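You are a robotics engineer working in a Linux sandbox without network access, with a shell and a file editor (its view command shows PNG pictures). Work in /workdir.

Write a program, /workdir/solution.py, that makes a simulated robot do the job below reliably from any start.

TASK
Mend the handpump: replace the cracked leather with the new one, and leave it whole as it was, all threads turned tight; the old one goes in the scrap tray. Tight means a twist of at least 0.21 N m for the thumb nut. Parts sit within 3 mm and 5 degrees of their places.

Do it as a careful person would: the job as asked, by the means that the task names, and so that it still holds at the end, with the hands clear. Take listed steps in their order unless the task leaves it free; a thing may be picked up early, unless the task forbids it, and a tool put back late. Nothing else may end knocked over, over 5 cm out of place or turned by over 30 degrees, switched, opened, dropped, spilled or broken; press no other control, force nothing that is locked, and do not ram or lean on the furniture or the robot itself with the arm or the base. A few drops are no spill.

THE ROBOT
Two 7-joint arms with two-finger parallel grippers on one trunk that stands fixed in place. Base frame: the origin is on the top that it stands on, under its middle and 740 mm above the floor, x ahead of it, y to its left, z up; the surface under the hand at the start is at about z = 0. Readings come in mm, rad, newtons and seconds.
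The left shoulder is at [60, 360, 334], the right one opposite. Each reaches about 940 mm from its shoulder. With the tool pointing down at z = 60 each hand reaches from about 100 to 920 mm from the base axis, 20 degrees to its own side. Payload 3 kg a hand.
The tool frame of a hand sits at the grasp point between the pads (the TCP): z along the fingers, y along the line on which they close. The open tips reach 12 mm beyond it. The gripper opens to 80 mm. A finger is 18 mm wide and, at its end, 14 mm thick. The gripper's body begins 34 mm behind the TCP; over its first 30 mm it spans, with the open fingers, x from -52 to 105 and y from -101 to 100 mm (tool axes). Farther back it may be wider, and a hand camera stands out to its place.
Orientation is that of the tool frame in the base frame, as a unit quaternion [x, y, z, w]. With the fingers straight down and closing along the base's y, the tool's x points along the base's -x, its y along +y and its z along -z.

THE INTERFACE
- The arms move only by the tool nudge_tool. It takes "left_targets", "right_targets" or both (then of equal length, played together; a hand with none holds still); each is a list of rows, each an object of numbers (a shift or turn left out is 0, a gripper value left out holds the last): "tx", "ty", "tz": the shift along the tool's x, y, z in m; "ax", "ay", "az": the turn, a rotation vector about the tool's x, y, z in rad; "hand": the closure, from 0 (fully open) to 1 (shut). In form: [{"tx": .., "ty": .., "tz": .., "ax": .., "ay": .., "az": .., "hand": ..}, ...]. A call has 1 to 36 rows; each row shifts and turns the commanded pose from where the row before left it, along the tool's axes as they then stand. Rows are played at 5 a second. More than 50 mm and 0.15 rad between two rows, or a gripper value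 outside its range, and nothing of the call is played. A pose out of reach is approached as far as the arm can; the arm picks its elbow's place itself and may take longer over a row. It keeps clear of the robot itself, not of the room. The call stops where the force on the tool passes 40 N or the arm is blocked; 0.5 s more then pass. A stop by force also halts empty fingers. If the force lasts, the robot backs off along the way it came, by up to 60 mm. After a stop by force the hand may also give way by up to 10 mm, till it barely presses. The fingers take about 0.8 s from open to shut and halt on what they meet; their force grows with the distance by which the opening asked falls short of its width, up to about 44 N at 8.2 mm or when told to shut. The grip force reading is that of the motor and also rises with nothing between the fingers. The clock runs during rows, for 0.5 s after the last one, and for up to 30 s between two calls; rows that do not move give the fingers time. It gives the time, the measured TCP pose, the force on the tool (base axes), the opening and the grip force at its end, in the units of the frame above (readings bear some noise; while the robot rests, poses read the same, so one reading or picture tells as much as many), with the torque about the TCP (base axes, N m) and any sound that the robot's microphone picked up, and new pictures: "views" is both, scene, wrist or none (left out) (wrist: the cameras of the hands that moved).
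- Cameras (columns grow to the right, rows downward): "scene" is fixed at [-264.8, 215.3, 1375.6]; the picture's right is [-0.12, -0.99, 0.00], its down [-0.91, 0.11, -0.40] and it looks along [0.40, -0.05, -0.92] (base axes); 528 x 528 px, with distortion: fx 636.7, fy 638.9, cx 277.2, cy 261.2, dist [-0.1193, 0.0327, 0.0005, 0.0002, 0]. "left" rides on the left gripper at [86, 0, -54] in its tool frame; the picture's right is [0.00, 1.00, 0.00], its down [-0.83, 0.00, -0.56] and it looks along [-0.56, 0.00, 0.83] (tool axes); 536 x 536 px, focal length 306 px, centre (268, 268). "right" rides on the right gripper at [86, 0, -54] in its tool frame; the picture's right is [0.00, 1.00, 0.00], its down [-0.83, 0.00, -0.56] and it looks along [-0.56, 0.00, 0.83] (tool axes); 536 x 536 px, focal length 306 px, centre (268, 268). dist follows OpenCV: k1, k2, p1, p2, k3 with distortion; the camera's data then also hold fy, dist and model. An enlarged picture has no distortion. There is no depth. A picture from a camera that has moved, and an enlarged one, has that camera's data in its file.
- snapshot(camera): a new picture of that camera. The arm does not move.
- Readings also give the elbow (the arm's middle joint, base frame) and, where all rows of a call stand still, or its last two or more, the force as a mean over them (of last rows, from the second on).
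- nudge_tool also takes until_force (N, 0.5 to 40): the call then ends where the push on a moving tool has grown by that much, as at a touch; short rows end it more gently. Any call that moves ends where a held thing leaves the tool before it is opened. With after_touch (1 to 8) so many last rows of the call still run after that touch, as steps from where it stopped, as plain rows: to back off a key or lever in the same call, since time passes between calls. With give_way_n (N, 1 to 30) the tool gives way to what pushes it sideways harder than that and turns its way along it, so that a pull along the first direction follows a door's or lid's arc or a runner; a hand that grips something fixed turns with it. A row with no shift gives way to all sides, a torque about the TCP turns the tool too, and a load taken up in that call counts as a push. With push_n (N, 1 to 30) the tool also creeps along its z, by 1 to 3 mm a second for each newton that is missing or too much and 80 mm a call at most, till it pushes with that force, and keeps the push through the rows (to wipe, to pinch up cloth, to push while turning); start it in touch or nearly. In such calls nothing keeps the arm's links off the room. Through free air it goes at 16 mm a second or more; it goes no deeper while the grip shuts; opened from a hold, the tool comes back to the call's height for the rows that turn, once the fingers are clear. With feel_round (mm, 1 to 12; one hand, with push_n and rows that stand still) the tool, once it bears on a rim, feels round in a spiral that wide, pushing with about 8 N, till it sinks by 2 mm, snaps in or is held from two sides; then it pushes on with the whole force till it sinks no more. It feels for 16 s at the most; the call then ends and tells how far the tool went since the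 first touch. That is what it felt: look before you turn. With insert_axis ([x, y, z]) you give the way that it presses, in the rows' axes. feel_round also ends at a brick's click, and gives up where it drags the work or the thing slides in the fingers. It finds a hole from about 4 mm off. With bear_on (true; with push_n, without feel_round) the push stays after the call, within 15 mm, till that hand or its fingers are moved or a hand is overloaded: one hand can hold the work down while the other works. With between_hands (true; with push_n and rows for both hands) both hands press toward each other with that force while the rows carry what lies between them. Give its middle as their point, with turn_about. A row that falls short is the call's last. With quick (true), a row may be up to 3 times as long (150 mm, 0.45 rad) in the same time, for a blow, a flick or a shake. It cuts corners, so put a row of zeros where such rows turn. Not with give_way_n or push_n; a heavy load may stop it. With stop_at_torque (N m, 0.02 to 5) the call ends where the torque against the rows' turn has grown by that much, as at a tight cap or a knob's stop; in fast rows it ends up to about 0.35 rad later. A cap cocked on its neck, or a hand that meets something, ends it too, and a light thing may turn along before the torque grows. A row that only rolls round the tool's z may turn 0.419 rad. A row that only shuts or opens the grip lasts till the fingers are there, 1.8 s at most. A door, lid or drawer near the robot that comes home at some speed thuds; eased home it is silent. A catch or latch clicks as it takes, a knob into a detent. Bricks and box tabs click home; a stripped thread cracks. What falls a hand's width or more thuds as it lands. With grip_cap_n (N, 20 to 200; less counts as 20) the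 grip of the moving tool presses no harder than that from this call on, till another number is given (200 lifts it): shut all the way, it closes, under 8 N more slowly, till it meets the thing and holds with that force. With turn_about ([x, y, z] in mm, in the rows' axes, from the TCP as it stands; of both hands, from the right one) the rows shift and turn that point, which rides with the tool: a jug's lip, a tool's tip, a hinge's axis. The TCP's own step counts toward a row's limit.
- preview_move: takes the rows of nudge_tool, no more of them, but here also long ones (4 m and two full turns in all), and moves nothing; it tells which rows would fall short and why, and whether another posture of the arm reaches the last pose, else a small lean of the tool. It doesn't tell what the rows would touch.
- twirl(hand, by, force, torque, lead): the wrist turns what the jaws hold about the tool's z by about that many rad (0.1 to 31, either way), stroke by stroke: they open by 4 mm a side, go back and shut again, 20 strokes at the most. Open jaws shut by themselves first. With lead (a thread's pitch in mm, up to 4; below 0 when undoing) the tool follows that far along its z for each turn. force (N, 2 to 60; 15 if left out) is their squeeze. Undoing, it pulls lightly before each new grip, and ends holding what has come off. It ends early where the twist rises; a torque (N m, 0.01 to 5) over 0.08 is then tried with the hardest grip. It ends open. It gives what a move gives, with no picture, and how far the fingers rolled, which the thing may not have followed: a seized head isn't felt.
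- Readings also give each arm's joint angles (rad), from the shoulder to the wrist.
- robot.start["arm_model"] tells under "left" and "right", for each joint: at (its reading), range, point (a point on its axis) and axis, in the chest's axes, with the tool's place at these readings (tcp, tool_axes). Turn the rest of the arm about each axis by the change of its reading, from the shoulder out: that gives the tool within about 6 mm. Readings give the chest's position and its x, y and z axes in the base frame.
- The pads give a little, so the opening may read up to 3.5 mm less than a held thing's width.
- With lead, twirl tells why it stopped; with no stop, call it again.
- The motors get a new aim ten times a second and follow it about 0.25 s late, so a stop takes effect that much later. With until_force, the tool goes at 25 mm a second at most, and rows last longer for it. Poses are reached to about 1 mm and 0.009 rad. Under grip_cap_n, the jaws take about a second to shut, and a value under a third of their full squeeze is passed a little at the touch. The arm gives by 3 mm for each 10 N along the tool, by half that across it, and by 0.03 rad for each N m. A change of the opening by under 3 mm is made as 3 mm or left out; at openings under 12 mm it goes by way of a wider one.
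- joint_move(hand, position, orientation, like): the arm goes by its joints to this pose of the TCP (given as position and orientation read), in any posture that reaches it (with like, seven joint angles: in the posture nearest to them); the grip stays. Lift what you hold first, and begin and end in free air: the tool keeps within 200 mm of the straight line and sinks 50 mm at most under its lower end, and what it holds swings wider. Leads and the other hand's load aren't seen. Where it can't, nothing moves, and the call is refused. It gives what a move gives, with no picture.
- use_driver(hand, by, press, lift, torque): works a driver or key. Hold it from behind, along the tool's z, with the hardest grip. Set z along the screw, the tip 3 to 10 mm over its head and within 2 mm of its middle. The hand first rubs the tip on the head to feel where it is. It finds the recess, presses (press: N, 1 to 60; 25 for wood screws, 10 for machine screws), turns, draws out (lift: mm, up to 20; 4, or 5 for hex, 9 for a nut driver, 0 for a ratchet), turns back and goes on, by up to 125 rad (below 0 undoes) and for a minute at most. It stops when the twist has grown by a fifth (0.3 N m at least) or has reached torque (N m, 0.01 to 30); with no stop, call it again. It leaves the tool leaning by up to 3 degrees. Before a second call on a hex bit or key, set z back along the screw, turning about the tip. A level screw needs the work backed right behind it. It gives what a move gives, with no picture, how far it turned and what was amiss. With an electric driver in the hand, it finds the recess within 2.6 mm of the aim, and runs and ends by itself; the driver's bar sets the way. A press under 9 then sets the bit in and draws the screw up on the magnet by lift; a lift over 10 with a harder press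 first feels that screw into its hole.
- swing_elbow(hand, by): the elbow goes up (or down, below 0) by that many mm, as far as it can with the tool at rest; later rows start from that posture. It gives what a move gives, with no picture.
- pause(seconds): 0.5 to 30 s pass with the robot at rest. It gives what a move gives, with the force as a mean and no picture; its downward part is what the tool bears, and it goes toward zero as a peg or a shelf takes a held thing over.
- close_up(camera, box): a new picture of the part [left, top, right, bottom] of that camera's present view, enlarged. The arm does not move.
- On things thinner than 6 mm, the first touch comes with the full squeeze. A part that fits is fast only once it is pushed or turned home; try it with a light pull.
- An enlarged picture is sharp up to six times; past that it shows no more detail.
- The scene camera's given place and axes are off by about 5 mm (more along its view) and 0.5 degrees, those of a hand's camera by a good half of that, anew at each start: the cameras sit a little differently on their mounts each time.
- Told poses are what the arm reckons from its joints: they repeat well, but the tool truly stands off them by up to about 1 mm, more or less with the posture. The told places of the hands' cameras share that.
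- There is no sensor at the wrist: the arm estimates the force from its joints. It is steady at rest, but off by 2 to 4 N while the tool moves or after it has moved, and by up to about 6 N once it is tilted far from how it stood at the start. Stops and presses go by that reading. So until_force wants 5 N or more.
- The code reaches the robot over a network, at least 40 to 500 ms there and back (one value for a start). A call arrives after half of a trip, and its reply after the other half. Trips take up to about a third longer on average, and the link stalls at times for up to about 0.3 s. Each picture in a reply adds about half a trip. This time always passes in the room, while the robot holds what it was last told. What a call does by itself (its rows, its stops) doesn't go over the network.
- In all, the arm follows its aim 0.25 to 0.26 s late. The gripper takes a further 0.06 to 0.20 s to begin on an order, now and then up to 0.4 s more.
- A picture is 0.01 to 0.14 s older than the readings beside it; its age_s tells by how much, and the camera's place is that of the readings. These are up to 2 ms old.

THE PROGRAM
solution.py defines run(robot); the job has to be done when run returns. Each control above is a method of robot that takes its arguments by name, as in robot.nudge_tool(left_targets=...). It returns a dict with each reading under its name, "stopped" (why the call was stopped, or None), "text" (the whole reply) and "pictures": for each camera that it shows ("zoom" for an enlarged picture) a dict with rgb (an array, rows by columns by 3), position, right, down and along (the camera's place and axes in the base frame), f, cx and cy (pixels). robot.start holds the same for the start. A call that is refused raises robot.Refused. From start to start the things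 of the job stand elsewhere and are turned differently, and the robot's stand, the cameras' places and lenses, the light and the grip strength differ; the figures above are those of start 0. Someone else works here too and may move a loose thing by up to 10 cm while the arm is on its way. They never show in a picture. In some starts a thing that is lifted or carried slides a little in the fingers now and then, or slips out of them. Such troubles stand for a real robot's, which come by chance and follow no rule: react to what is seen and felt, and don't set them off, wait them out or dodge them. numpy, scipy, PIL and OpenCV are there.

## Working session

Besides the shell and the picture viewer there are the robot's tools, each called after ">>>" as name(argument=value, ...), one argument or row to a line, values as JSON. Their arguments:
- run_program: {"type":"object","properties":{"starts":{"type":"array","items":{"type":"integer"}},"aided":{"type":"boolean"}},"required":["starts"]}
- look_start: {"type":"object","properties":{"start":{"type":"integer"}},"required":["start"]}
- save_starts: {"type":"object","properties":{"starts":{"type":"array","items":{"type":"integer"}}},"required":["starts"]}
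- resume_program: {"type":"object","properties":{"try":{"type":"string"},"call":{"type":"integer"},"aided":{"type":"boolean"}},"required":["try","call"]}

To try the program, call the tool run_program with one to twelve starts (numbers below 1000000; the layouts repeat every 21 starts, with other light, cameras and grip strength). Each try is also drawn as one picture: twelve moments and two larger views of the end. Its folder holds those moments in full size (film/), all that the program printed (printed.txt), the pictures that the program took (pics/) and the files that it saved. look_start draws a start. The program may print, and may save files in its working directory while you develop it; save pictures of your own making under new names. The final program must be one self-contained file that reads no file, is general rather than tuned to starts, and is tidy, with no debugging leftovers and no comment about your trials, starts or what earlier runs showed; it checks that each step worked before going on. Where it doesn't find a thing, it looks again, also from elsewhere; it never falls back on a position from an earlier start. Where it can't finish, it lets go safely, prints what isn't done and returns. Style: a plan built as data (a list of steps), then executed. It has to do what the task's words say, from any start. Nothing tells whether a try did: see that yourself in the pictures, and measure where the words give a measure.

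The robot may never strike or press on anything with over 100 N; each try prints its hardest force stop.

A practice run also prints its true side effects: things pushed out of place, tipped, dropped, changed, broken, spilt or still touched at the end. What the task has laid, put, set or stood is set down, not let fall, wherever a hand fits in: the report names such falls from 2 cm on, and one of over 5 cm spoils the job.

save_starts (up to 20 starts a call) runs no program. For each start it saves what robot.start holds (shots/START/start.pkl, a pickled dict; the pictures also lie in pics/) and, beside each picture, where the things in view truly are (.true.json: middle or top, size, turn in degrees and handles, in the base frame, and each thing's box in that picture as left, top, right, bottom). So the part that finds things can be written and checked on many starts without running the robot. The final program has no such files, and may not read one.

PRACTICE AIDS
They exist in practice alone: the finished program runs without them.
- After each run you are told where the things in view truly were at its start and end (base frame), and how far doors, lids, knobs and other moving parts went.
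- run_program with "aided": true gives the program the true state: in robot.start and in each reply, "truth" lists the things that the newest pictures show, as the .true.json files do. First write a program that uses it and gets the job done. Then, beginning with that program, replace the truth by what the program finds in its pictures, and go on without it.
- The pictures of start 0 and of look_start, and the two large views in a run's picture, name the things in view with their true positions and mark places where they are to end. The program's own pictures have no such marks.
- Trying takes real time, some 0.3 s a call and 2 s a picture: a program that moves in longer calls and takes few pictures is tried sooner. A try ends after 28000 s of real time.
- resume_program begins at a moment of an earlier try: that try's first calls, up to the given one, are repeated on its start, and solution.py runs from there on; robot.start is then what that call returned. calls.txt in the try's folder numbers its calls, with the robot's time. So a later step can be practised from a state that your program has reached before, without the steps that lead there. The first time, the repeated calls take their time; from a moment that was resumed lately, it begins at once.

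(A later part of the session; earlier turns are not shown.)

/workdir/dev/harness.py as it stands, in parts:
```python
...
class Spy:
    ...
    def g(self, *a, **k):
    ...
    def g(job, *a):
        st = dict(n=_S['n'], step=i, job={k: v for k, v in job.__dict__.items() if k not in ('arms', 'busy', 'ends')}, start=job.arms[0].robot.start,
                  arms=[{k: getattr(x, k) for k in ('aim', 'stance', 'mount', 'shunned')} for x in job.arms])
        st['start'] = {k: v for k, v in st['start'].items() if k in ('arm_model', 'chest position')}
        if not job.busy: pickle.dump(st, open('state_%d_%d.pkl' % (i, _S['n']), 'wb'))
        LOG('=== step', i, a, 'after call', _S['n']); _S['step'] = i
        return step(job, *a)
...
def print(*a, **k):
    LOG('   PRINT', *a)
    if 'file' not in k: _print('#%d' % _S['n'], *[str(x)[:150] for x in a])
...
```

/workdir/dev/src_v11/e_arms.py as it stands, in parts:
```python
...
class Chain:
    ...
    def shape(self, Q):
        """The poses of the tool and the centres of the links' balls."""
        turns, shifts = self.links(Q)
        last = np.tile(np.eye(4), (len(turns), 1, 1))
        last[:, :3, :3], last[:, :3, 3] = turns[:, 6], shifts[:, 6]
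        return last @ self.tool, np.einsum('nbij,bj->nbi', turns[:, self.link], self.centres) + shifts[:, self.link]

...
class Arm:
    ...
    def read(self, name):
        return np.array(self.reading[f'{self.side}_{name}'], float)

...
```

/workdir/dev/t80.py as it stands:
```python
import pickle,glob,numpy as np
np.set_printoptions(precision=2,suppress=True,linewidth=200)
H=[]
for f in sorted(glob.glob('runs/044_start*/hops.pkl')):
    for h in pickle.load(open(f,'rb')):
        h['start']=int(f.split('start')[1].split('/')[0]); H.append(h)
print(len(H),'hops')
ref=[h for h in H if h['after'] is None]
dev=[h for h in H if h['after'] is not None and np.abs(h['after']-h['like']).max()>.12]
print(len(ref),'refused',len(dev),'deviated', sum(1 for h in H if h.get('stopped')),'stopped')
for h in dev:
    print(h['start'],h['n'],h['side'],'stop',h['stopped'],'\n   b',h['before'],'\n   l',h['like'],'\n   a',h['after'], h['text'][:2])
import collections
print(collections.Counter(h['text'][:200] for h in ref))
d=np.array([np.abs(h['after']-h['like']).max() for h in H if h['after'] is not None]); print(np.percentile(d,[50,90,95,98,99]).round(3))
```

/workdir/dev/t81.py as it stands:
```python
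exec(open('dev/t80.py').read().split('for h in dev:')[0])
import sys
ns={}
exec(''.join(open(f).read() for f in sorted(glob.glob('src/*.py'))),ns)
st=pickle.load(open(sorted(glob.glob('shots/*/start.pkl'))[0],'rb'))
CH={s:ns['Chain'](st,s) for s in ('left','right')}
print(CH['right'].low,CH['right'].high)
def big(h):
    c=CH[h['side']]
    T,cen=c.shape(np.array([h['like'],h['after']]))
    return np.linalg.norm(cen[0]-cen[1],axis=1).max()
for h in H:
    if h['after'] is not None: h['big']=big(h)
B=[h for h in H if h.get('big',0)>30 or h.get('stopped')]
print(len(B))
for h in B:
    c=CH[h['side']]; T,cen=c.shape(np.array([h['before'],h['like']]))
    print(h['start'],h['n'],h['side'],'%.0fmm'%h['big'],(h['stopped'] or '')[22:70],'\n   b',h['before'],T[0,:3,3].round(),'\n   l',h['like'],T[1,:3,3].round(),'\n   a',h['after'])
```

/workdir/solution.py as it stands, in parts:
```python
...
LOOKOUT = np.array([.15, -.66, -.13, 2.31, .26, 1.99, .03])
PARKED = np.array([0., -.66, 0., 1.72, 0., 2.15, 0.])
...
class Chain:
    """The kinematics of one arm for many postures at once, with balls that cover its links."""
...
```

```bash
cd /workdir && cat > dev/t82.py <<'EOF'
exec(open('dev/t81.py').read().split('B=[h')[0])
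for h in H:
    c=CH[h['side']]
    T,_=c.shape(np.linspace(h['before'],h['like'],40)); p=T[:,:3,3]
    h['sink']=min(p[0,2],p[-1,2])-p[:,2].min()
    d=p[-1]-p[0]; L=np.linalg.norm(d)+1e-6; t=np.clip((p-p[0])@d/L**2,0,1); h['off']=np.linalg.norm(p-p[0]-t[:,None]*d,axis=1).max()
    h['zt']=p[-1,2]; h['dz']=T[-1,2,2]; h['L']=L
for h in sorted(H,key=lambda h:-h['sink'])[:12]: print('sink %.0f off %.0f big %.0f'%(h['sink'],h['off'],h['big']),h['start'],h['n'])
print()
for h in H:
    if h['big']>60: print('sink %.0f off %.0f big %.0f zt %.0f dz %.2f'%(h['sink'],h['off'],h['big'],h['zt'],h['dz']),h['start'],h['n'],'other',h['other'])
print()
# hops with the tool ending high or pointing level/up
for h in sorted(H,key=lambda h:-h['dz'])[:40]: print('zt %.0f dz %.2f big %.0f'%(h['zt'],h['dz'],h['big']),h['start'],h['n'],h['side'],h['before'],h['like'])
EOF
python3 dev/t82.py | cut -c1-200
```

```text
2531 hops
0 refused 71 deviated 3 stopped
[-2.86 -1.35 -2.86  0.1  -2.86 -0.58 -3.65] [2.86 1.73 2.86 3.04 2.86 3.12 2.08]
sink 71 off 73 big 15 164 337
sink 16 off 25 big 4 164 170
sink 15 off 23 big 9 179 135
sink 13 off 37 big 7 185 158
sink 12 off 23 big 24 164 336
sink 12 off 29 big 20 185 160
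sink 11 off 16 big 2 164 82
sink 11 off 14 big 27 185 145
sink 9 off 18 big 153 168 268
sink 8 off 15 big 204 175 65
sink 8 off 25 big 250 164 195
sink 7 off 30 big 2 164 174

sink 1 off 23 big 77 zt 667 dz -0.79 163 318 other [ 0.02 -0.66 -0.01  1.72 -0.    2.15  0.01]
sink 8 off 25 big 250 zt 692 dz -0.73 164 195 other [-0.   -0.66  0.    1.72  0.    2.15  0.  ]
sink 1 off 36 big 133 zt 743 dz -0.56 168 70 other [-0.   -0.66  0.    1.72  0.    2.15  0.  ]
sink 9 off 18 big 153 zt 684 dz -0.76 168 268 other [ 0.   -0.66  0.    1.72  0.    2.15  0.  ]
sink 8 off 15 big 204 zt 684 dz -0.70 175 65 other [-0.02 -0.66  0.01  1.72  0.    2.15 -0.01]

zt 931 dz 0.57 big 14 185 282 left [-0.03 -0.49  0.4   1.97 -2.1   0.1   1.15] [-0.36 -0.7   0.61  1.64 -2.05  0.14  1.17]
zt 1001 dz 0.41 big 2 185 283 left [-0.3  -0.68  0.6   1.65 -2.04  0.18  1.12] [-0.24 -0.69  0.41  1.66 -1.37  0.81  0.78]
zt 745 dz 0.25 big 2 164 197 left [ 1.51 -0.6  -0.4   1.89 -1.64  1.74 -0.23] [ 1.47 -0.37 -0.33  2.   -1.97  1.27 -0.5 ]
zt 359 dz 0.20 big 6 169 291 left [ 0.79  0.14 -0.26  2.35  0.06  1.87 -1.07] [ 1.18  0.27 -0.48  2.14 -0.23  2.51 -0.03]
zt 722 dz 0.13 big 10 185 281 left [ 0.2  -0.31  0.25  2.29 -2.19  0.04  1.18] [-0.09 -0.5   0.45  1.96 -2.14  0.09  1.2 ]
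zt 720 dz 0.10 big 2 168 264 right [ 0.26 -0.42  0.34  2.41 -1.46  0.46 -1.28] [ 0.19 -0.66  0.46  2.17 -1.45  0.69 -1.07]
zt 523 dz 0.07 big 3 164 198 left [ 1.46 -0.37 -0.31  2.   -1.98  1.27 -0.49] [ 1.33 -0.11 -0.2   2.11 -2.25  0.74 -0.76]
zt 445 dz 0.01 big 2 165 141 left [-0.16  0.02 -0.51  2.46  0.96  1.28  0.16] [-0.18 -0.24 -0.85  2.37  1.42  1.48  0.2 ]
zt 213 dz -0.00 big 21 179 117 left [-1.21  0.49  0.39  1.48 -0.89  2.14  0.88] [-1.59  0.91  0.79  1.66 -1.2   2.44  1.23]
zt 541 dz -0.02 big 8 175 415 right [-0.7  -0.16  1.38  1.9   1.25  1.22 -1.22] [-1.04  0.1   2.06  1.99  1.88  0.75 -1.84]
zt 902 dz -0.07 big 9 175 228 right [ 1.39 -0.18 -0.68  1.81 -1.24  0.21 -1.5 ] [ 1.26 -0.16 -0.52  1.43 -0.68  0.41 -1.13]
zt 613 dz -0.18 big 2 175 425 right [-0.42  0.62  2.16  2.38  1.97 -0.34 -1.32] [-0.35  0.6   2.28  1.97  1.86 -0.3  -1.11]
zt 696 dz -0.18 big 3 175 227 right [ 1.5  -0.18 -0.83  2.18 -1.87  0.   -1.79] [ 1.42 -0.18 -0.7   1.81 -1.27  0.22 -1.48]
zt 784 dz -0.19 big 19 164 196 left [ 1.76 -0.89 -0.57  1.78 -1.41  2.33  0.02] [ 1.62 -0.63 -0.45  1.89 -1.69  1.8  -0.24]
zt 415 dz -0.19 big 5 185 110 left [ 0.39 -0.29  0.16  2.1   1.11  1.49  0.22] [ 0.59 -0.11  0.23  2.29  1.66  1.15  0.32]
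zt 683 dz -0.20 big 3 164 87 left [ 0.17 -0.06  0.65  2.14  0.58  1.4  -1.73] [ 0.39 -0.55  0.04  2.11  1.38  1.81 -0.83]
zt 595 dz -0.21 big 2 164 124 left [ 0.22 -0.59  0.13  2.01  0.81  1.43 -0.71] [ 0.39 -0.53  0.29  2.3   1.64  0.72 -1.43]
zt 560 dz -0.22 big 1 164 146 left [ 0.51 -0.45  0.57  2.58  2.17  0.05 -1.68] [ 0.24 -0.62  0.57  2.37  1.91  0.34 -1.53]
zt 543 dz -0.23 big 6 175 426 right [-0.34  0.61  2.28  1.97  1.86 -0.3  -1.11] [-0.26  0.29  1.71  1.91  1.39  0.32 -0.83]
zt 608 dz -0.23 big 10 185 333 left [ 0.84 -0.28  0.01  1.71 -1.03  0.84 -0.57] [ 0.99 -0.01 -0.05  1.78 -1.45  0.51 -0.66]
zt 241 dz -0.23 big 3 168 329 left [0.19 0.02 0.03 2.67 1.76 0.9  0.24] [ 0.15 -0.09 -0.12  2.72  1.7   1.22 -0.04]
zt 607 dz -0.24 big 5 185 275 left [ 0.41 -0.48  0.07  2.05 -0.89  1.04  0.67] [ 0.66 -0.48  0.21  2.24 -1.34  0.61  0.92]
zt 934 dz -0.24 big 2 175 229 right [ 1.39 -0.17 -0.63  1.42 -0.71  0.43 -1.12] [ 0.68 -0.19 -0.05  1.28 -0.6   0.84 -0.62]
zt 494 dz -0.27 big 4 164 343 right [ 0.15 -0.18  0.44  1.68 -0.54  2.27 -0.09] [ 0.27  0.28  0.9   1.65 -1.07  2.37 -0.19]
zt 438 dz -0.28 big 2 168 330 left [ 0.1  -0.09 -0.07  2.72  1.7   1.22 -0.04] [ 0.35 -0.33 -0.12  2.43  1.31  1.38 -0.18]
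zt 413 dz -0.28 big 2 169 147 left [ 0.3  -0.29  0.48  2.84 -2.32  0.44 -0.37] [ 0.22 -0.32  0.52  2.43 -1.58  0.76 -0.23]
zt 494 dz -0.29 big 17 165 295 right [-1.39  0.26  2.06  2.33 -2.4  -0.06  1.09] [-1.07  0.18  1.92  2.   -2.16  0.17  1.22]
zt 361 dz -0.29 big 3 168 324 left [ 0.06 -0.47  0.04  2.14  0.72  1.72  0.08] [ 0.04 -0.28  0.14  2.56  1.47  1.3   0.15]
zt 774 dz -0.29 big 1 185 332 left [ 0.41 -0.47  0.01  1.72 -0.52  1.5  -0.28] [ 0.84 -0.28  0.01  1.71 -1.03  0.84 -0.57]
zt 434 dz -0.29 big 7 175 416 right [-0.94  0.12  1.97  1.99  1.86  0.73 -1.85] [-1.18  0.21  2.19  2.17  2.09  0.25 -1.96]
zt 425 dz -0.29 big 10 175 220 right [ 1.63 -0.14 -0.86  2.34 -2.38  0.07 -2.29] [ 2.16 -0.11 -1.19  2.07 -2.62  0.19 -2.22]
zt 915 dz -0.30 big 2 175 401 left [ 0.35 -0.49  0.06  1.58 -0.12  1.47 -0.29] [ 0.69 -0.33  0.13  1.46 -0.22  0.77 -0.58]
zt 634 dz -0.31 big 3 179 125 left [-1.44  0.15  0.62  1.98 -1.21  1.49  0.54] [-1.36 -0.16  0.43  1.8  -1.18  1.6   0.58]
zt 580 dz -0.31 big 3 164 119 left [ 0.53 -0.4   0.59  2.54  2.29 -0.32 -1.44] [ 0.35 -0.49  0.4   2.27  1.54  0.51 -0.97]
zt 496 dz -0.33 big 5 164 302 left [ 0.37 -0.6   0.37  2.21  1.27  0.92 -1.03] [ 0.58 -0.57  0.54  2.45  1.89  0.29 -1.53]
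zt 447 dz -0.34 big 5 175 442 right [-0.21 -0.38  1.28  2.56  2.2   0.02 -1.  ] [-0.26 -0.58  1.15  2.28  2.25  0.27 -1.1 ]
zt 664 dz -0.34 big 7 164 376 left [ 1.06 -0.05 -0.07  1.98  0.93  0.95  1.28] [ 1.31 -0.38 -0.41  1.96  1.04  1.03  1.47]
zt 287 dz -0.35 big 3 169 145 left [ 0.3  -0.41  0.31  2.48 -1.26  1.03 -0.29] [ 0.25 -0.33  0.44  2.71 -2.05  0.62 -0.33]
zt 425 dz -0.36 big 2 165 133 left [-0.5  -0.18  0.14  2.44  0.38  1.56  0.12] [-0.25 -0.39  0.23  2.36  0.26  2.36  0.26]
zt 227 dz -0.36 big 3 169 290 left [ 0.48  0.01 -0.12  2.56  0.34  1.22 -2.13] [ 0.83  0.14 -0.3   2.35  0.06  1.87 -1.08]
```

```bash
cd /workdir && cat > dev/t83.py <<'EOF'
exec(open('dev/t82.py').read().split('for h in sorted')[0])
P=ns['PARKED']
L=[h for h in H if h['zt']>640 and np.abs(h['like']-P).max()>.25]
print(len(L))
for h in sorted(L,key=lambda h:h['like'][4]):
    if abs(h['like'][1]+.6)<.15:
        c=CH[h['side']]; T,_=c.shape(h['like'])
        print('%s big %3.0f'%(h['side'][0],h['big']),'P' if np.abs(h['before']-P).max()<.1 else ' ',h['like'],(h['after']-h['like']),T[0,:3,3].round(),T[0,:3,2])
EOF
python3 dev/t83.py | cut -c1-200
```

```text
2531 hops
0 refused 71 deviated 3 stopped
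[-2.86 -1.35 -2.86  0.1  -2.86 -0.58 -3.65] [2.86 1.73 2.86 3.04 2.86 3.12 2.08]
82
l big  10   [-0.09 -0.5   0.45  1.96 -2.14  0.09  1.2 ] [ 0.06  0.01 -0.05  0.01  0.03  0.01 -0.05] [519.  66. 722.] [ 0.96 -0.25  0.13]
l big  14   [-0.36 -0.7   0.61  1.64 -2.05  0.14  1.17] [ 0.07  0.02 -0.02  0.02  0.01  0.04 -0.05] [394.  19. 931.] [ 0.8  -0.2   0.57]
l big  19   [ 1.62 -0.63 -0.45  1.89 -1.69  1.8  -0.24] [-0.11  0.03  0.05 -0.    0.05 -0.06  0.01] [476. 207. 784.] [ 0.82  0.54 -0.19]
r big   2   [ 0.19 -0.66  0.46  2.17 -1.45  0.69 -1.07] [ 0.    0.   -0.   -0.   -0.   -0.01  0.  ] [447. -61. 720.] [ 0.99 -0.11  0.1 ]
l big   2   [-0.24 -0.69  0.41  1.66 -1.37  0.81  0.78] [-0.01 -0.    0.    0.    0.   -0.01  0.  ] [ 397.  249. 1001.] [0.71 0.57 0.41]
l big   6   [ 0.45 -0.49  0.04  2.05 -0.91  1.04  0.67] [-0.04  0.    0.03 -0.    0.02 -0.   -0.01] [540. 217. 657.] [ 0.78  0.37 -0.51]
r big 133 P [ 0.18 -0.63  0.1   1.91 -0.79  1.36  0.12] [ 0.18 -0.08 -0.2  -0.16  0.39  0.76 -0.06] [ 462. -361.  743.] [ 0.57 -0.6  -0.56]
l big 250 P [ 0.36 -0.55 -0.03  1.86 -0.75  1.62 -0.3 ] [ 1.4  -0.34 -0.54 -0.08 -0.67  0.7   0.32] [458. 379. 692.] [ 0.35  0.58 -0.73]
r big   4   [ 0.1  -0.66  0.23  1.95 -0.72  1.42 -0.54] [-0.02 -0.    0.01  0.    0.01 -0.01 -0.  ] [ 441. -326.  726.] [ 0.54 -0.62 -0.57]
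l big   1   [-0.04 -0.46  0.61  1.78 -0.69  1.91 -0.66] [ 0. -0. -0. -0.  0. -0.  0.] [408. 231. 662.] [ 0.21  0.77 -0.6 ]
l big   3   [-0.12 -0.67  0.2   1.69 -0.68  1.48  0.39] [ 0.01 -0.   -0.01  0.   -0.01 -0.    0.  ] [389. 409. 838.] [ 0.5   0.68 -0.53]
r big 153 P [ 0.12 -0.58  0.17  1.88 -0.59  1.63  0.28] [ 0.24 -0.11 -0.28 -0.14  0.28  0.54 -0.13] [ 438. -349.  684.] [ 0.32 -0.57 -0.76]
r big 204 P [-0.13 -0.66  0.34  1.94 -0.55  1.56  0.25] [ 1.   -0.07 -0.61 -0.16 -0.14  0.67  0.15] [ 425. -348.  684.] [ 0.32 -0.64 -0.7 ]
l big   2   [ 0.14 -0.62  0.3   1.75 -0.54  1.55  0.18] [-0.01  0.    0.01 -0.    0.01 -0.   -0.  ] [407. 251. 762.] [ 0.59  0.45 -0.67]
r big   1   [ 0.09 -0.6   0.18  1.61 -0.52  2.22 -0.09] [ 0. -0. -0.  0.  0. -0.  0.] [ 298. -371.  731.] [-0.04 -0.51 -0.86]
l big   2 P [ 0.42 -0.47  0.    1.71 -0.52  1.5  -0.29] [-0.01  0.    0.01  0.    0.    0.    0.  ] [485. 276. 721.] [ 0.52  0.31 -0.8 ]
l big   2   [ 0.25 -0.49 -0.12  1.86 -0.49  1.46  0.42] [-0.02  0.    0.01 -0.    0.    0.   -0.  ] [498. 410. 652.] [ 0.33  0.37 -0.87]
l big   3   [ 0.55 -0.46  0.27  1.73 -0.4   2.19  0.32] [-0.02 -0.    0.02  0.    0.01 -0.01 -0.01] [300. 186. 643.] [ 0.06  0.54 -0.84]
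r big   3   [ 0.31 -0.48  0.06  1.64 -0.31  2.1  -0.33] [ 0.02  0.   -0.01 -0.   -0.    0.    0.  ] [ 364. -305.  677.] [-0.02 -0.32 -0.95]
r big   1   [ 0.31 -0.47  0.07  1.72 -0.24  1.89 -0.65] [-0. -0.  0.  0.  0. -0. -0.] [ 408. -269.  653.] [ 0.09 -0.24 -0.97]
l big   2   [ 0.4  -0.5   0.01  1.85 -0.19  1.51 -0.35] [-0.01 -0.    0.01  0.    0.01 -0.   -0.  ] [458. 225. 643.] [ 0.32  0.07 -0.94]
l big   2   [-0.29 -0.67  0.06  1.76 -0.14  2.24 -0.1 ] [ 0.01 -0.   -0.01  0.    0.   -0.    0.  ] [267. 430. 667.] [-0.22  0.09 -0.97]
r big   1   [-0.06 -0.52  0.28  1.65 -0.12  2.25  0.04] [ 0.01 -0.   -0.    0.   -0.   -0.    0.  ] [ 321. -291.  661.] [-0.21 -0.27 -0.94]
l big   2 P [ 0.34 -0.49  0.07  1.59 -0.11  1.46 -0.29] [ 0.01  0.   -0.   -0.   -0.01  0.01  0.  ] [445. 206. 778.] [ 0.56 -0.09 -0.82]
l big   1   [ 0.65 -0.46 -0.    1.76 -0.09  1.49 -0.77] [ 0. -0. -0.  0. -0. -0. -0.] [417. 111. 674.] [ 0.33 -0.14 -0.93]
l big   2   [ 0.04 -0.49 -0.29  1.67 -0.06  1.89  0.17] [-0.01  0.    0.01  0.    0.   -0.   -0.01] [395. 491. 664.] [ 0.07 -0.07 -1.  ]
l big   2   [ 0.04 -0.52  0.3   1.67 -0.05  1.77  0.02] [ 0.   -0.   -0.01  0.    0.   -0.    0.  ] [400. 211. 690.] [ 0.25  0.13 -0.96]
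l big   1   [ 0.33 -0.56 -0.    1.74 -0.04  1.82 -0.38] [-0.01 -0.    0.    0.    0.   -0.   -0.  ] [387. 260. 676.] [ 0.15 -0.01 -0.99]
r big   3   [ 0.09 -0.57  0.04  1.75 -0.02  2.06 -0.3 ] [ 0.02 -0.   -0.01  0.   -0.01 -0.    0.01] [ 348. -323.  650.] [-0.1  -0.05 -0.99]
r big   1   [ 0.25 -0.5   0.16  1.73  0.    1.91 -0.91] [ 0.01  0.   -0.01  0.   -0.   -0.    0.01] [ 370. -208.  647.] [ 0.02 -0.07 -1.  ]
r big   2   [ 0.22 -0.52  0.16  1.52  0.02  2.3  -0.78] [ 0.01  0.   -0.01 -0.   -0.   -0.    0.01] [ 281. -241.  705.] [-0.13 -0.12 -0.98]
l big   2   [ 0.33 -0.56  0.14  1.79  0.02  1.65 -0.23] [-0.   -0.01  0.    0.01  0.01 -0.01 -0.01] [386. 172. 676.] [ 0.26 -0.07 -0.96]
l big   1   [ 0.32 -0.45 -0.    1.67  0.02  2.06 -0.44] [-0.01 -0.    0.    0.    0.    0.   -0.  ] [370. 253. 646.] [-0.14  0.02 -0.99]
r big   2   [ 0.18 -0.46  0.06  1.71  0.03  1.98 -0.7 ] [-0.01  0.    0.01  0.    0.   -0.    0.  ] [ 389. -266.  641.] [-0.08 -0.02 -1.  ]
l big   3   [ 0.66 -0.47  0.27  1.85  0.04  1.14 -0.46] [ 0.02  0.   -0.01  0.   -0.02 -0.    0.01] [324. -55. 677.] [ 0.4  -0.4  -0.82]
r big   1   [ 0.06 -0.48  0.23  1.72  0.1   1.79 -0.29] [ 0.01  0.   -0.    0.   -0.01 -0.    0.01] [ 410. -205.  651.] [ 0.1   0.02 -0.99]
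r big   2   [ 0.14 -0.62  0.21  1.77  0.15  1.9  -0.11] [-0.01 -0.    0.   -0.    0.01  0.   -0.01] [ 332. -195.  667.] [ 0.07  0.04 -1.  ]
l big   1   [ 0.35 -0.49 -0.01  1.65  0.15  1.77 -0.31] [ 0. -0.  0.  0.  0. -0.  0.] [402. 208. 698.] [ 0.15 -0.21 -0.97]
r big   2   [-0.03 -0.51  0.31  1.46  0.15  2.3  -0.29] [-0.  0. -0. -0.  0.  0. -0.] [ 284. -210.  714.] [-0.11 -0.07 -0.99]
l big   2   [ 0.1  -0.51  0.14  1.41  0.18  1.95 -1.17] [ 0.02 -0.   -0.    0.   -0.01 -0.01  0.01] [349. 226. 779.] [ 0.25 -0.16 -0.96]
l big   2   [ 0.16 -0.5   0.1   1.73  0.19  1.86 -0.25] [-0.01 -0.    0.    0.    0.   -0.   -0.  ] [387. 216. 659.] [ 0.02 -0.15 -0.99]
l big   2   [ 0.48 -0.54 -0.1   1.61  0.23  1.8  -1.15] [ 0.01  0.   -0.01 -0.   -0.01  0.    0.01] [366. 200. 736.] [ 0.14 -0.35 -0.93]
l big   2   [ 0.34 -0.52  0.09  1.68  0.25  1.88 -0.06] [ 0.01  0.   -0.01 -0.   -0.    0.    0.  ] [339. 155. 686.] [ 0.   -0.21 -0.98]
r big   2   [ 0.29 -0.58  0.41  1.82  0.29  1.65 -0.22] [-0.01 -0.    0.01 -0.    0.    0.   -0.  ] [285. -27. 642.] [ 0.12  0.18 -0.98]
r big   3   [ 0.04 -0.58  0.13  1.64  0.33  1.93 -0.63] [ 0.02  0.   -0.01  0.   -0.01 -0.    0.01] [ 345. -217.  716.] [ 0.09  0.25 -0.96]
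r big   6   [-0.22 -0.61  0.33  1.56  0.36  2.25  0.07] [ 0.03  0.   -0.01  0.   -0.01 -0.01  0.02] [ 281. -200.  703.] [-0.11  0.08 -0.99]
l big   4   [ 0.66 -0.52 -0.21  1.84  0.52  1.59  0.74] [-0.03  0.    0.02  0.    0.01  0.   -0.01] [379. 116. 674.] [-0.1  -0.6  -0.79]
l big   5 P [ 0.19 -0.63  0.18  1.96  0.63  1.53 -0.51] [ 0.03  0.   -0.01  0.   -0.01 -0.01  0.  ] [357.  92. 654.] [ 0.05 -0.55 -0.83]
r big   1   [ 0.08 -0.5   0.25  1.56  0.66  1.72 -1.25] [ 0. -0. -0.  0. -0. -0.  0.] [342. -75. 766.] [ 0.08  0.56 -0.82]
l big   2   [ 0.2  -0.6   0.02  1.92  0.69  1.98 -0.42] [ 0.01 -0.   -0.01  0.    0.   -0.01  0.01] [305. 158. 648.] [-0.32 -0.52 -0.79]
r big   9   [-0.43 -0.56  0.66  1.4   0.71  2.34  0.14] [ 0.06  0.01 -0.02  0.01 -0.02 -0.03  0.02] [240. -57. 702.] [-0.27  0.13 -0.96]
r big  77 P [ 0.15 -0.67  0.25  1.98  0.72  1.48  0.38] [ 0.43  0.03 -0.24  0.02 -0.22 -0.13  0.16] [344. -66. 667.] [ 0.07  0.6  -0.79]
r big   7   [-0.09 -0.63  0.38  1.91  0.75  1.52 -0.37] [ 0.04  0.01 -0.02  0.01 -0.02 -0.02  0.01] [374. -64. 662.] [ 0.11  0.55 -0.83]
l big   1   [ 0.18 -0.57  0.2   1.99  0.77  1.33 -0.48] [-0.01  0.    0.   -0.   -0.    0.   -0.  ] [402.  67. 657.] [ 0.11 -0.68 -0.73]
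l big   4 P [ 0.2  -0.6   0.14  2.01  0.82  1.43 -0.71] [ 0.02  0.   -0.01 -0.   -0.01 -0.    0.  ] [382.  79. 658.] [ 0.02 -0.71 -0.7 ]
l big   6   [ 0.12 -0.64  0.29  2.05  0.96  1.24 -0.77] [ 0.03  0.   -0.02  0.   -0.02 -0.01  0.01] [381.  33. 674.] [ 0.14 -0.77 -0.62]
l big   3   [ 0.39 -0.55  0.04  2.11  1.38  1.81 -0.83] [ 0.01 -0.   -0.01  0.   -0.01 -0.01  0.  ] [267.  22. 683.] [-0.6  -0.77 -0.2 ]
```

```bash
cd /workdir && cat dev/harness.py | head -60; cat > /tmp/exp9.py <<'EOF'
import numpy as np, pickle
EOF
cat src/a_*.py > /tmp/base.py; python3 - <<'EOF'
import glob
src=''.join(open(f).read() for f in sorted(glob.glob('/workdir/src/*.py')))
src+='''
def run(robot):
    np.set_printoptions(precision=2,suppress=True,linewidth=200)
    c = Chain(robot.start, 'left')
    def hop(q, side='left', c=c):
        T = c.shape(np.array(q))[0][0]
        try:
            r = robot.joint_move(hand=side, position=T[:3, 3].tolist(), like=list(map(float, q)), orientation=Rotation.from_matrix(T[:3, :3]).as_quat().tolist())
        except robot.Refused as e:
            print('refused', e); return None, None
        return np.array(r[side + '_joint angles']), r
    cr = Chain(robot.start, 'right')
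    hop(PARKED, 'right', cr)
    bad = np.array([[.36,-.55,-.03,1.86,-.75,1.62,-.3],[.18,-.63,.1,1.91,-.79,1.36,.12],[.12,-.58,.17,1.88,-.59,1.63,.28],[-.13,-.66,.34,1.94,-.55,1.56,.25],[.15,-.67,.25,1.98,.72,1.48,.38]])
    def trial(tag, a, b):
        for k in range(3):
            q, r = hop(a)
            if q is not None and np.abs(q - a).max() < .1: break
        t0 = r['time']
        q2, r = hop(b)
        if q2 is not None:
            print(tag, 'from', q, 'like', np.array(b), 'dev %.2f' % np.abs(q2 - b).max(), q2 if np.abs(q2 - b).max() > .1 else '', 'dt %.1f' % (r['time'] - t0), r['stopped'] or '')
        return r
    for i, b in enumerate(bad):
        for k in range(2): r = trial('same%d' % i, PARKED, b)
        if i == 0: print(r['text'])
        for f in (.25, .5, .75, 1.25): trial('frac%.2f' % f, PARKED, PARKED + f * (b - PARKED))
        trial('half', (PARKED + b) / 2, b)
        trial('look', LOOKOUT, b)
'''
open('/workdir/solution.py','w').write(src)
EOF
```

```text
# ======================================================================== practice harness (dev only)
import pickle, base64, traceback, time as _time, functools
np.set_printoptions(precision=2, suppress=True, linewidth=220)
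_log = open('log.txt', 'w'); _looks = []; _S = dict(n=0, job=None, truth=None)
def LOG(*a):
    print(*a, file=_log, flush=True)
def P(T):
    return '(%.1f %.1f %.1f y%.1f t%.1f)' % (*T[:3, 3], yaw_of(T), tilt_of(T))
def brief(x):
    if isinstance(x, Fit): return '%s share %.2f n %d' % (P(x.pose), x.share, x.found)
    if isinstance(x, End): return 'End%s' % x.grip
    if isinstance(x, Arm): return x.side
    if isinstance(x, np.ndarray): return P(x) if x.shape == (4, 4) else str(x)
    if isinstance(x, (str, float, int, bool)) or x is None: return str(x)
    if isinstance(x, tuple) and not hasattr(x, '_fields'): return ' '.join(map(brief, x))
    return '.'
class Spy:
    def __init__(s, robot):
        s.r = robot; s.start = robot.start; s.Refused = robot.Refused
    def __getattr__(s, name):
        def call(**k):
            try:
                r = getattr(s.r, name)(**k)
            except s.Refused as e:
                _S['n'] += 1; LOG('#%d REFUSED' % _S['n'], name, e); raise
            _S['n'] += 1; _S['truth'] = r.get('truth')
            side = k.get('hand') or k.get('camera') or ('left' if 'left_targets' in k else 'right' if 'right_targets' in k else None)
            extra = [l[:110] for l in r['text'].split('\n') if l and not l.startswith(('left_', 'right_', 'chest', 'head pan', 'time', 'left joints', 'right joints', 'truth', 'stops so far'))]
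            line = '#%d %s %s t%s' % (_S['n'], name[:5], side and side[0], r.get('time'))
            if name in ('nudge_tool', 'joint_move'):
                T = pose(r[side + '_position'], Rotation.from_quat(r[side + '_orientation']).as_matrix())
                a = _S['job'].arms[side == 'right']
                line += ' r%d %s' % (len(k.get(side + '_targets', [])), stance_of(T))
                if name == 'nudge_tool':
                    line += ' e%s lag%.2f' % (T[:3, 3] - a.aim[:3, 3], Rotation.from_matrix(T[:3, :3] @ a.aim[:3, :3].T).as_rotvec(degrees=True)[2])
                line += ' F%s Tz%.2f w%.1f g%.0f' % (np.array(r[side + '_wrist_force']), r[side + '_wrist_torque'][2], r[side + '_gripper_width'], r[side + '_grasp_force'])
            if name in ('snapshot', 'close_up'):
                extra = [e for e in extra if 'sound' in e]
                now = ['%s[%g %g %g] y%g t%g' % (t['name'][:7], *t['centre'], t['yaw'], t.get('tilt') or 0) for t in r.get('truth') or [] if 'centre' in t]
                line += ' ' + ' '.join(x for x in now if x not in _S.setdefault('told', set())); _S['told'].update(now)
            LOG(line, extra or '')
            return r
        return call
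def _traced(f):
    @functools.wraps(f)
    def g(self, *a, **k):
        t = _time.process_time()
        try:
            r = f(self, *a, **k)
        except Trouble as e:
            LOG('   !!', f.__name__, brief(a), '->', e); raise
        more = ' abs ' + P(a[0].pose @ r) if f.__name__ in ('see_held',) else ''
        LOG('   >', f.__name__, brief(a), '->', brief(r) + more, '[%.1fs]' % (_time.process_time() - t))
        return r
    return g
for _n in TRACE:
    if hasattr(Job, _n): setattr(Job, _n, _traced(getattr(Job, _n)))
_fit = fit
```

>>> run_program(
  starts=[164],
)

```text
start 164: the program ran to its end; ended at 174 s after 81 calls; force stops 0; side effects: none; picture: runs/045_start164/film.png
truly, at the start (base frame, mm): new leather middle [7.0, -177.0, 11.0], turned -53.0 degrees; brass pump middle [147.0, -20.0, 156.0], turned -90.0 degrees; thumb nut middle [136.0, 42.0, 89.0], turned -90.0 degrees; thumb nut middle [136.0, -82.0, 89.0], turned -90.0 degrees; cracked leather middle [136.0, -20.0, 81.0], turned -90.0 degrees; scrap top [278.0, 275.0, 4.0], turned -79.0 degrees; pump leaflet middle [387.0, -370.0, 133.0], turned -99.0 degrees; scrap tray middle [278.0, 275.0, 16.0], turned -79.0 degrees
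truly, at the end (base frame, mm): new leather middle [7.0, -177.0, 11.0], turned -53.0 degrees; brass pump middle [147.0, -20.0, 156.0], turned -90.0 degrees; thumb nut middle [136.0, 42.0, 89.0], turned -90.0 degrees; thumb nut middle [136.0, -82.0, 89.0], turned -90.0 degrees; cracked leather middle [136.0, -20.0, 81.0], turned -90.0 degrees; scrap top [278.0, 275.0, 4.0], turned -79.0 degrees
  -0.66 -0.    1.72 -0.    2.15 -0.  ] like [ 0.09 -0.6   0.13  1.84 -0.44  1.76  0.21] dev 0.01  dt 1.7 
refused it found no way there; nothing moved
half from [ 0.04 -0.62  0.09  1.8  -0.29  1.89  0.13] like [ 0.12 -0.58  0.17  1.88 -0.59  1.63  0.28] dev 0.02  dt 1.6 
look from [ 0.16 -0.66 -0.13  2.31  0.26  1.99  0.04] like [ 0.12 -0.58  0.17  1.88 -0.59  1.63  0.28] dev 0.03  dt 2.2 
same3 from [ 0.   -0.66  0.    1.72  0.    2.15  0.  ] like [-0.13 -0.66  0.34  1.94 -0.55  1.56  0.25] dev 1.75 [ 1.62 -0.78 -0.5   1.84 -1.27  2.3   0.73] dt 3.7 
same3 from [ 0.   -0.66  0.    1.72 -0.    2.15 -0.  ] like [-0.13 -0.66  0.34  1.94 -0.55  1.56  0.25] dev 1.75 [ 1.62 -0.78 -0.5   1.84 -1.27  2.3   0.73] dt 3.7 
frac0.25 from [-0.   -0.66  0.    1.72  0.    2.15  0.  ] like [-0.03 -0.66  0.09  1.77 -0.14  2.    0.06] dev 0.00  dt 1.3 
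frac0.50 from [-0.   -0.66  0.    1.72  0.    2.15 -0.  ] like [-0.07 -0.66  0.17  1.83 -0.28  1.85  0.12] dev 0.01  dt 1.5 
frac0.75 from [-0.01 -0.66  0.01  1.72 -0.    2.15 -0.  ] like [-0.1  -0.66  0.26  1.89 -0.41  1.71  0.19] dev 0.01  dt 1.7 
refused it found no way there; nothing moved
half from [-0.07 -0.66  0.17  1.83 -0.27  1.86  0.12] like [-0.13 -0.66  0.34  1.94 -0.55  1.56  0.25] dev 0.01  dt 1.5 
look from [ 0.14 -0.66 -0.12  2.31  0.26  1.99  0.03] like [-0.13 -0.66  0.34  1.94 -0.55  1.56  0.25] dev 0.00  dt 2.2 
same4 from [-0.   -0.66  0.    1.72  0.    2.15 -0.  ] like [ 0.15 -0.67  0.25  1.98  0.72  1.48  0.38] dev 0.43 [ 0.58 -0.64  0.02  2.    0.5   1.35  0.54] dt 2.2 
same4 from [ 0.   -0.67 -0.    1.72  0.    2.15  0.  ] like [ 0.15 -0.67  0.25  1.98  0.72  1.48  0.38] dev 0.43 [ 0.58 -0.64  0.02  2.    0.5   1.35  0.54] dt 2.2 
frac0.25 from [ 0.   -0.66 -0.    1.72  0.    2.15  0.  ] like [ 0.04 -0.66  0.06  1.78  0.18  1.98  0.1 ] dev 0.00  dt 1.4 
frac0.50 from [ 0.01 -0.66 -0.01  1.72  0.    2.15  0.  ] like [ 0.07 -0.67  0.12  1.85  0.36  1.81  0.19] dev 0.01  dt 1.5 
frac0.75 from [ 0.02 -0.66 -0.01  1.72 -0.    2.15  0.01] like [ 0.11 -0.67  0.19  1.92  0.54  1.65  0.29] dev 0.01  dt 1.9 
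frac1.25 from [ 0.01 -0.66 -0.    1.72  0.    2.15  0.01] like [ 0.19 -0.67  0.31  2.04  0.9   1.31  0.47] dev 0.58 [ 0.77 -0.62 -0.03  2.08  0.58  1.1   0.68] dt 2.6 
half from [ 0.08 -0.67  0.12  1.85  0.36  1.81  0.2 ] like [ 0.15 -0.67  0.25  1.98  0.72  1.48  0.38] dev 0.00  dt 1.7 
look from [ 0.14 -0.66 -0.13  2.31  0.26  1.99  0.02] like [ 0.15 -0.67  0.25  1.98  0.72  1.48  0.38] dev 0.01  dt 1.9
```

```bash
cd /workdir && cut -c1-200 runs/045_start164/printed.txt | head -50
```

```text
same0 from [ 0.01 -0.67 -0.    1.72 -0.    2.15  0.  ] like [ 0.36 -0.55 -0.03  1.86 -0.75  1.62 -0.3 ] dev 1.41 [ 1.77 -0.89 -0.57  1.78 -1.42  2.33  0.02] dt 3.9 
same0 from [-0.   -0.66  0.    1.72 -0.    2.15  0.  ] like [ 0.36 -0.55 -0.03  1.86 -0.75  1.62 -0.3 ] dev 1.40 [ 1.76 -0.89 -0.57  1.78 -1.42  2.33  0.02] dt 3.9 
time: 16.5
left_position: [458.9, 379.9, 693.8]
left_orientation: [0.235, 0.9, 0.353, 0.104]
left_wrist_force: [0.6, 1.9, 1.0]
left_wrist_torque: [-0.13, 0.08, 0.04]
left_gripper_width: 80.0
left_grasp_force: 0.0
left_joint angles: [1.765, -0.888, -0.569, 1.782, -1.422, 2.327, 0.017]
left_elbow: [143.1, 549.0, 587.1]
right_position: [299.8, -359.8, 681.4]
right_orientation: [0.0, 0.999, -0.001, -0.034]
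right_wrist_force: [1.0, -0.6, 0.5]
right_wrist_torque: [0.12, 0.03, 0.02]
right_gripper_width: 80.0
right_grasp_force: 0.1
right_joint angles: [0.003, -0.66, -0.002, 1.721, -0.003, 2.15, 0.002]
right_elbow: [-68.9, -360.9, 634.1]
chest position: [0.1, 0.1, 333.9]
chest axes: [[1.0, -0.0001, 0.0], [0.0001, 1.0, 0.0], [0.0, 0.0, 1.0]]
frac0.25 from [ 0.   -0.66  0.    1.72 -0.01  2.15  0.  ] like [ 0.09 -0.63 -0.01  1.75 -0.19  2.02 -0.07] dev 0.01  dt 1.4 
frac0.50 from [ 0.   -0.66  0.    1.72 -0.    2.15 -0.  ] like [ 0.18 -0.6  -0.01  1.79 -0.38  1.89 -0.15] dev 0.01  dt 1.7 
frac0.75 from [ 0.   -0.66  0.    1.72  0.    2.15 -0.  ] like [ 0.27 -0.58 -0.02  1.83 -0.56  1.75 -0.22] dev 0.02  dt 1.9 
refused it found no way there; nothing moved
half from [ 0.19 -0.6  -0.02  1.79 -0.38  1.89 -0.14] like [ 0.36 -0.55 -0.03  1.86 -0.75  1.62 -0.3 ] dev 0.01  dt 1.6 
look from [ 0.15 -0.66 -0.13  2.31  0.26  1.99  0.03] like [ 0.36 -0.55 -0.03  1.86 -0.75  1.62 -0.3 ] dev 0.01  dt 2.4 
same1 from [ 0.   -0.66  0.    1.72 -0.    2.15  0.01] like [ 0.18 -0.63  0.1   1.91 -0.79  1.36  0.12] dev 1.46 [ 1.64 -0.85 -0.48  1.84 -1.54  2.12  0.38] dt 3.7 
same1 from [ 0.01 -0.66 -0.    1.72 -0.    2.15 -0.  ] like [ 0.18 -0.63  0.1   1.91 -0.79  1.36  0.12] dev 1.46 [ 1.64 -0.85 -0.48  1.84 -1.54  2.12  0.38] dt 3.8 
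frac0.25 from [ 0.   -0.66  0.    1.72 -0.    2.15 -0.  ] like [ 0.04 -0.65  0.03  1.77 -0.2   1.95  0.03] dev 0.01  dt 1.3 
frac0.50 from [ 0.01 -0.66 -0.    1.72 -0.    2.15  0.  ] like [ 0.09 -0.65  0.05  1.81 -0.4   1.75  0.06] dev 0.01  dt 1.6 
frac0.75 from [ 0.   -0.66  0.    1.72 -0.    2.15  0.  ] like [ 0.14 -0.64  0.08  1.86 -0.59  1.56  0.09] dev 0.01  dt 1.9 
refused it found no way there; nothing moved
half from [ 0.1  -0.64  0.04  1.81 -0.4   1.76  0.07] like [ 0.18 -0.63  0.1   1.91 -0.79  1.36  0.12] dev 0.02  dt 1.6 
look from [ 0.15 -0.66 -0.13  2.31  0.26  1.99  0.03] like [ 0.18 -0.63  0.1   1.91 -0.79  1.36  0.12] dev 0.03  dt 2.5 
same2 from [-0.   -0.66  0.    1.72  0.    2.15  0.  ] like [ 0.12 -0.58  0.17  1.88 -0.59  1.63  0.28] dev 1.54 [ 1.66 -0.8  -0.54  1.78 -1.23  2.28  0.7 ] dt 3.8 
same2 from [ 0.   -0.66 -0.    1.72  0.    2.15  0.  ] like [ 0.12 -0.58  0.17  1.88 -0.59  1.63  0.28] dev 1.54 [ 1.66 -0.8  -0.54  1.78 -1.23  2.28  0.7 ] dt 3.8 
frac0.25 from [ 0.   -0.66  0.    1.72  0.    2.15  0.  ] like [ 0.03 -0.64  0.04  1.76 -0.15  2.02  0.07] dev 0.01  dt 1.3 
frac0.50 from [ 0.01 -0.66  0.    1.72 -0.01  2.15  0.  ] like [ 0.06 -0.62  0.09  1.8  -0.29  1.89  0.14] dev 0.01  dt 1.5 
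frac0.75 from [ 0.   -0.66 -0.    1.72 -0.    2.15 -0.  ] like [ 0.09 -0.6   0.13  1.84 -0.44  1.76  0.21] dev 0.01  dt 1.7 
refused it found no way there; nothing moved
half from [ 0.04 -0.62  0.09  1.8  -0.29  1.89  0.13] like [ 0.12 -0.58  0.17  1.88 -0.59  1.63  0.28] dev 0.02  dt 1.6 
look from [ 0.16 -0.66 -0.13  2.31  0.26  1.99  0.04] like [ 0.12 -0.58  0.17  1.88 -0.59  1.63  0.28] dev 0.03  dt 2.2 
same3 from [ 0.   -0.66  0.    1.72  0.    2.15  0.  ] like [-0.13 -0.66  0.34  1.94 -0.55  1.56  0.25] dev 1.75 [ 1.62 -0.78 -0.5   1.84 -1.27  2.3   0.73] dt 3.7 
same3 from [ 0.   -0.66  0.    1.72 -0.    2.15 -0.  ] like [-0.13 -0.66  0.34  1.94 -0.55  1.56  0.25] dev 1.75 [ 1.62 -0.78 -0.5   1.84 -1.27  2.3   0.73] dt 3.7 
frac0.25 from [-0.   -0.66  0.    1.72  0.    2.15  0.  ] like [-0.03 -0.66  0.09  1.77 -0.14  2.    0.06] dev 0.00  dt 1.3 
frac0.50 from [-0.   -0.66  0.    1.72  0.    2.15 -0.  ] like [-0.07 -0.66  0.17  1.83 -0.28  1.85  0.12] dev 0.01  dt 1.5 
frac0.75 from [-0.01 -0.66  0.01  1.72 -0.    2.15 -0.  ] like [-0.1  -0.66  0.26  1.89 -0.41  1.71  0.19] dev 0.01  dt 1.7 
refused it found no way there; nothing moved
half from [-0.07 -0.66  0.17  1.83 -0.27  1.86  0.12] like [-0.13 -0.66  0.34  1.94 -0.55  1.56  0.25] dev 0.01  dt 1.5 
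```

```bash
cd /workdir && cat > dev/t84.py <<'EOF'
exec(open('dev/t81.py').read().split('B=[h')[0])
P=ns['PARKED']; R=ns['Rotation']
bad = np.array([[.36,-.55,-.03,1.86,-.75,1.62,-.3],[.18,-.63,.1,1.91,-.79,1.36,.12],[.12,-.58,.17,1.88,-.59,1.63,.28],[-.13,-.66,.34,1.94,-.55,1.56,.25],[.15,-.67,.25,1.98,.72,1.48,.38]])
N=[(P,b) for b in bad]+[(P,P+1.25*(b-P)) for b in bad]
G=[(h['before'],h['like']) for h in H if h['big']<40 and not h['stopped']]+[(P,P+.75*(b-P)) for b in bad]
G+=[(P,np.array(q)) for q in ([1.77,-0.89,-0.57,1.78,-1.42,2.33,0.02],[1.64,-0.85,-0.48,1.84,-1.54,2.12,0.38],[1.66,-0.8,-0.54,1.78,-1.23,2.28,0.7],[.58,-.64,.02,2,.5,1.35,.54])]
c=CH['left']
def feats(a,b):
    T,cen=c.shape(np.linspace(a,b,21)); f={}
    pts={'tcp':(0,0,0),'far':(0,0,150),'far3':(0,0,300),'fl':(0,0,-110),'w':(0,0,-210),'cam':(86,0,-54),'y+':(0,100,-40),'y-':(0,-100,-40),'x-':(-50,0,-40)}
    for k,p in pts.items():
        z=(T[:,:3,:3]@p+T[:,:3,3])
        f['sink '+k]=min(z[0,2],z[-1,2])-z[:,2].min(); f['rise '+k]=z[:,2].max()-max(z[0,2],z[-1,2])
        d=z[-1]-z[0]; L=np.linalg.norm(d)+1e-6; t=np.clip((z-z[0])@d/L**2,0,1); f['off '+k]=np.linalg.norm(z-z[0]-t[:,None]*d,axis=1).max(); f['offrel '+k]=f['off '+k]/(L+50)
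        f['lin '+k]=np.linalg.norm(z-np.linspace(z[0],z[-1],21),axis=1).max()
    for i in (7,8,9,13,16,19): 
        z=cen[:,i]; f['sink b%d'%i]=min(z[0,2],z[-1,2])-z[:,2].min(); f['rise b%d'%i]=z[:,2].max()-max(z[0,2],z[-1,2])
    tilt=np.arccos(-T[:,2,2].clip(-1,1)); f['tiltex']=tilt.max()-max(tilt[0],tilt[-1]); f['dtilt']=tilt[-1]-tilt[0]; f['adtilt']=abs(f['dtilt'])
    f['rot']=np.linalg.norm(R.from_matrix(T[0,:3,:3].T@T[-1,:3,:3]).as_rotvec())
    f['swing']=np.arccos((T[0,:3,2]@T[-1,:3,2]).clip(-1,1))
    f['zlow']=min(T[0,2,3],T[-1,2,3])
    return f
FN=[feats(*x) for x in N]; FG=[feats(*x) for x in G]
out=[]
for k in FN[0]:
    n=np.array([f[k] for f in FN]); g=np.array([f[k] for f in FG])
    out.append(((g>=n.min()).sum(),k,n.round(2),g.max().round(2)))
for o in sorted(out,key=lambda o:o[0])[:12]: print(*o)
EOF
OMP_NUM_THREADS=1 python3 dev/t84.py | cut -c1-200; grep -n "^#33[5-8]" runs/044_start164/log.txt | cut -c1-150
```

```text
2531 hops
0 refused 71 deviated 3 stopped
[-2.86 -1.35 -2.86  0.1  -2.86 -0.58 -3.65] [2.86 1.73 2.86 3.04 2.86 3.12 2.08]
28 dtilt [0.69 0.91 0.64 0.73 0.58 0.89 1.15 0.82 0.94 0.75] 0.91
35 sink tcp [7.13 0.9  8.77 7.17 0.22 7.13 0.82 8.77 7.17 0.17] 70.68
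49 sink far [4.78 0.83 5.62 4.41 9.22 4.78 0.9  5.62 4.37 9.26] 92.25
61 zlow [681.4  681.4  681.4  681.4  665.26 681.4  681.4  681.4  681.4  665.21] 930.21
62 adtilt [0.69 0.91 0.64 0.73 0.58 0.89 1.15 0.82 0.94 0.75] 1.48
81 sink far3 [3.87 0.95 4.48 3.57 7.31 3.91 1.01 4.48 3.43 7.31] 113.86
89 swing [0.79 1.03 0.74 0.83 0.66 1.   1.27 0.93 1.04 0.83] 1.57
98 off far3 [ 49.3   74.59  38.23  39.47  49.83  82.88 121.75  63.35  63.07  66.94] 130.07
119 lin far3 [ 49.3   74.62  38.24  39.53  50.23  82.9  121.77  63.35  63.15  69.09] 133.53
136 off far [36.62 54.33 27.38 26.71 36.7  61.71 88.81 45.59 43.08 48.84] 98.58
164 lin far [36.69 54.39 27.44 26.85 37.66 61.71 88.81 45.59 43.15 52.33] 104.32
184 offrel far3 [0.12 0.15 0.11 0.11 0.09 0.17 0.21 0.15 0.15 0.11] 0.47
374:#335 joint l t699.5 r0 [468.6   61.8  176.2  -26.63 -35.6  -12.76] F[1.3 1.5 1.6] Tz0.02 w76.0 g0 
375:#336 joint l t701.4 r0 [353.1   66.6  199.   -45.01 -47.99   0.19] F[0.1 0.1 1.7] Tz0.16 w76.0 g0 
376:#337 joint l t704.4 r0 [477.5  118.7  197.6   40.41 -42.84  -4.45] F[ 1.2  0.9 -0.1] Tz0.17 w76.0 g0 
377:#338 joint l t706.7 r0 [380.3  135.9  416.3  127.41 -39.25  42.12] F[ 2.5  1.9 -2.3] Tz0.32 w76.0 g0 
```

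```bash
cd /workdir && python3 - <<'EOF'
s=open('solution.py').read()
s=s[:s.index("    for i, b in enumerate(bad):")]
s+='''    def trial(tag, a, b):
        q0 = np.array(hop(a)[0] if hop(LOOKOUT + [a[0], 0, 0, 0, 0, 0, a[6]])[0] is not None else None)
        q2, r = hop(b)
        print(tag, 'start off %.2f' % np.abs(q0 - a).max(), 'dev', None if q2 is None else round(float(np.abs(q2 - b).max()), 2), '' if q2 is None or np.abs(q2 - b).max() < .1 else q2)
    for i in (0, 4):
        b = bad[i]
        trial('reverse', b, PARKED)
        for j, offs in ((0, (-.6, .5)), (6, (-1.5, -.5, .5, 1.)), (1, (.1, .25, .5)), (2, (-.3, .3)), (3, (-.2, .2)), (4, (-.3, .3)), (5, (-.2, .2))):
            for o in offs:
                d = np.eye(7)[j] * o
                trial('b%d q%d %+.2f' % (i, j + 1, o), PARKED + d, b + d)
'''
open('solution.py','w').write(s)
EOF
```

```text
(no output)
```

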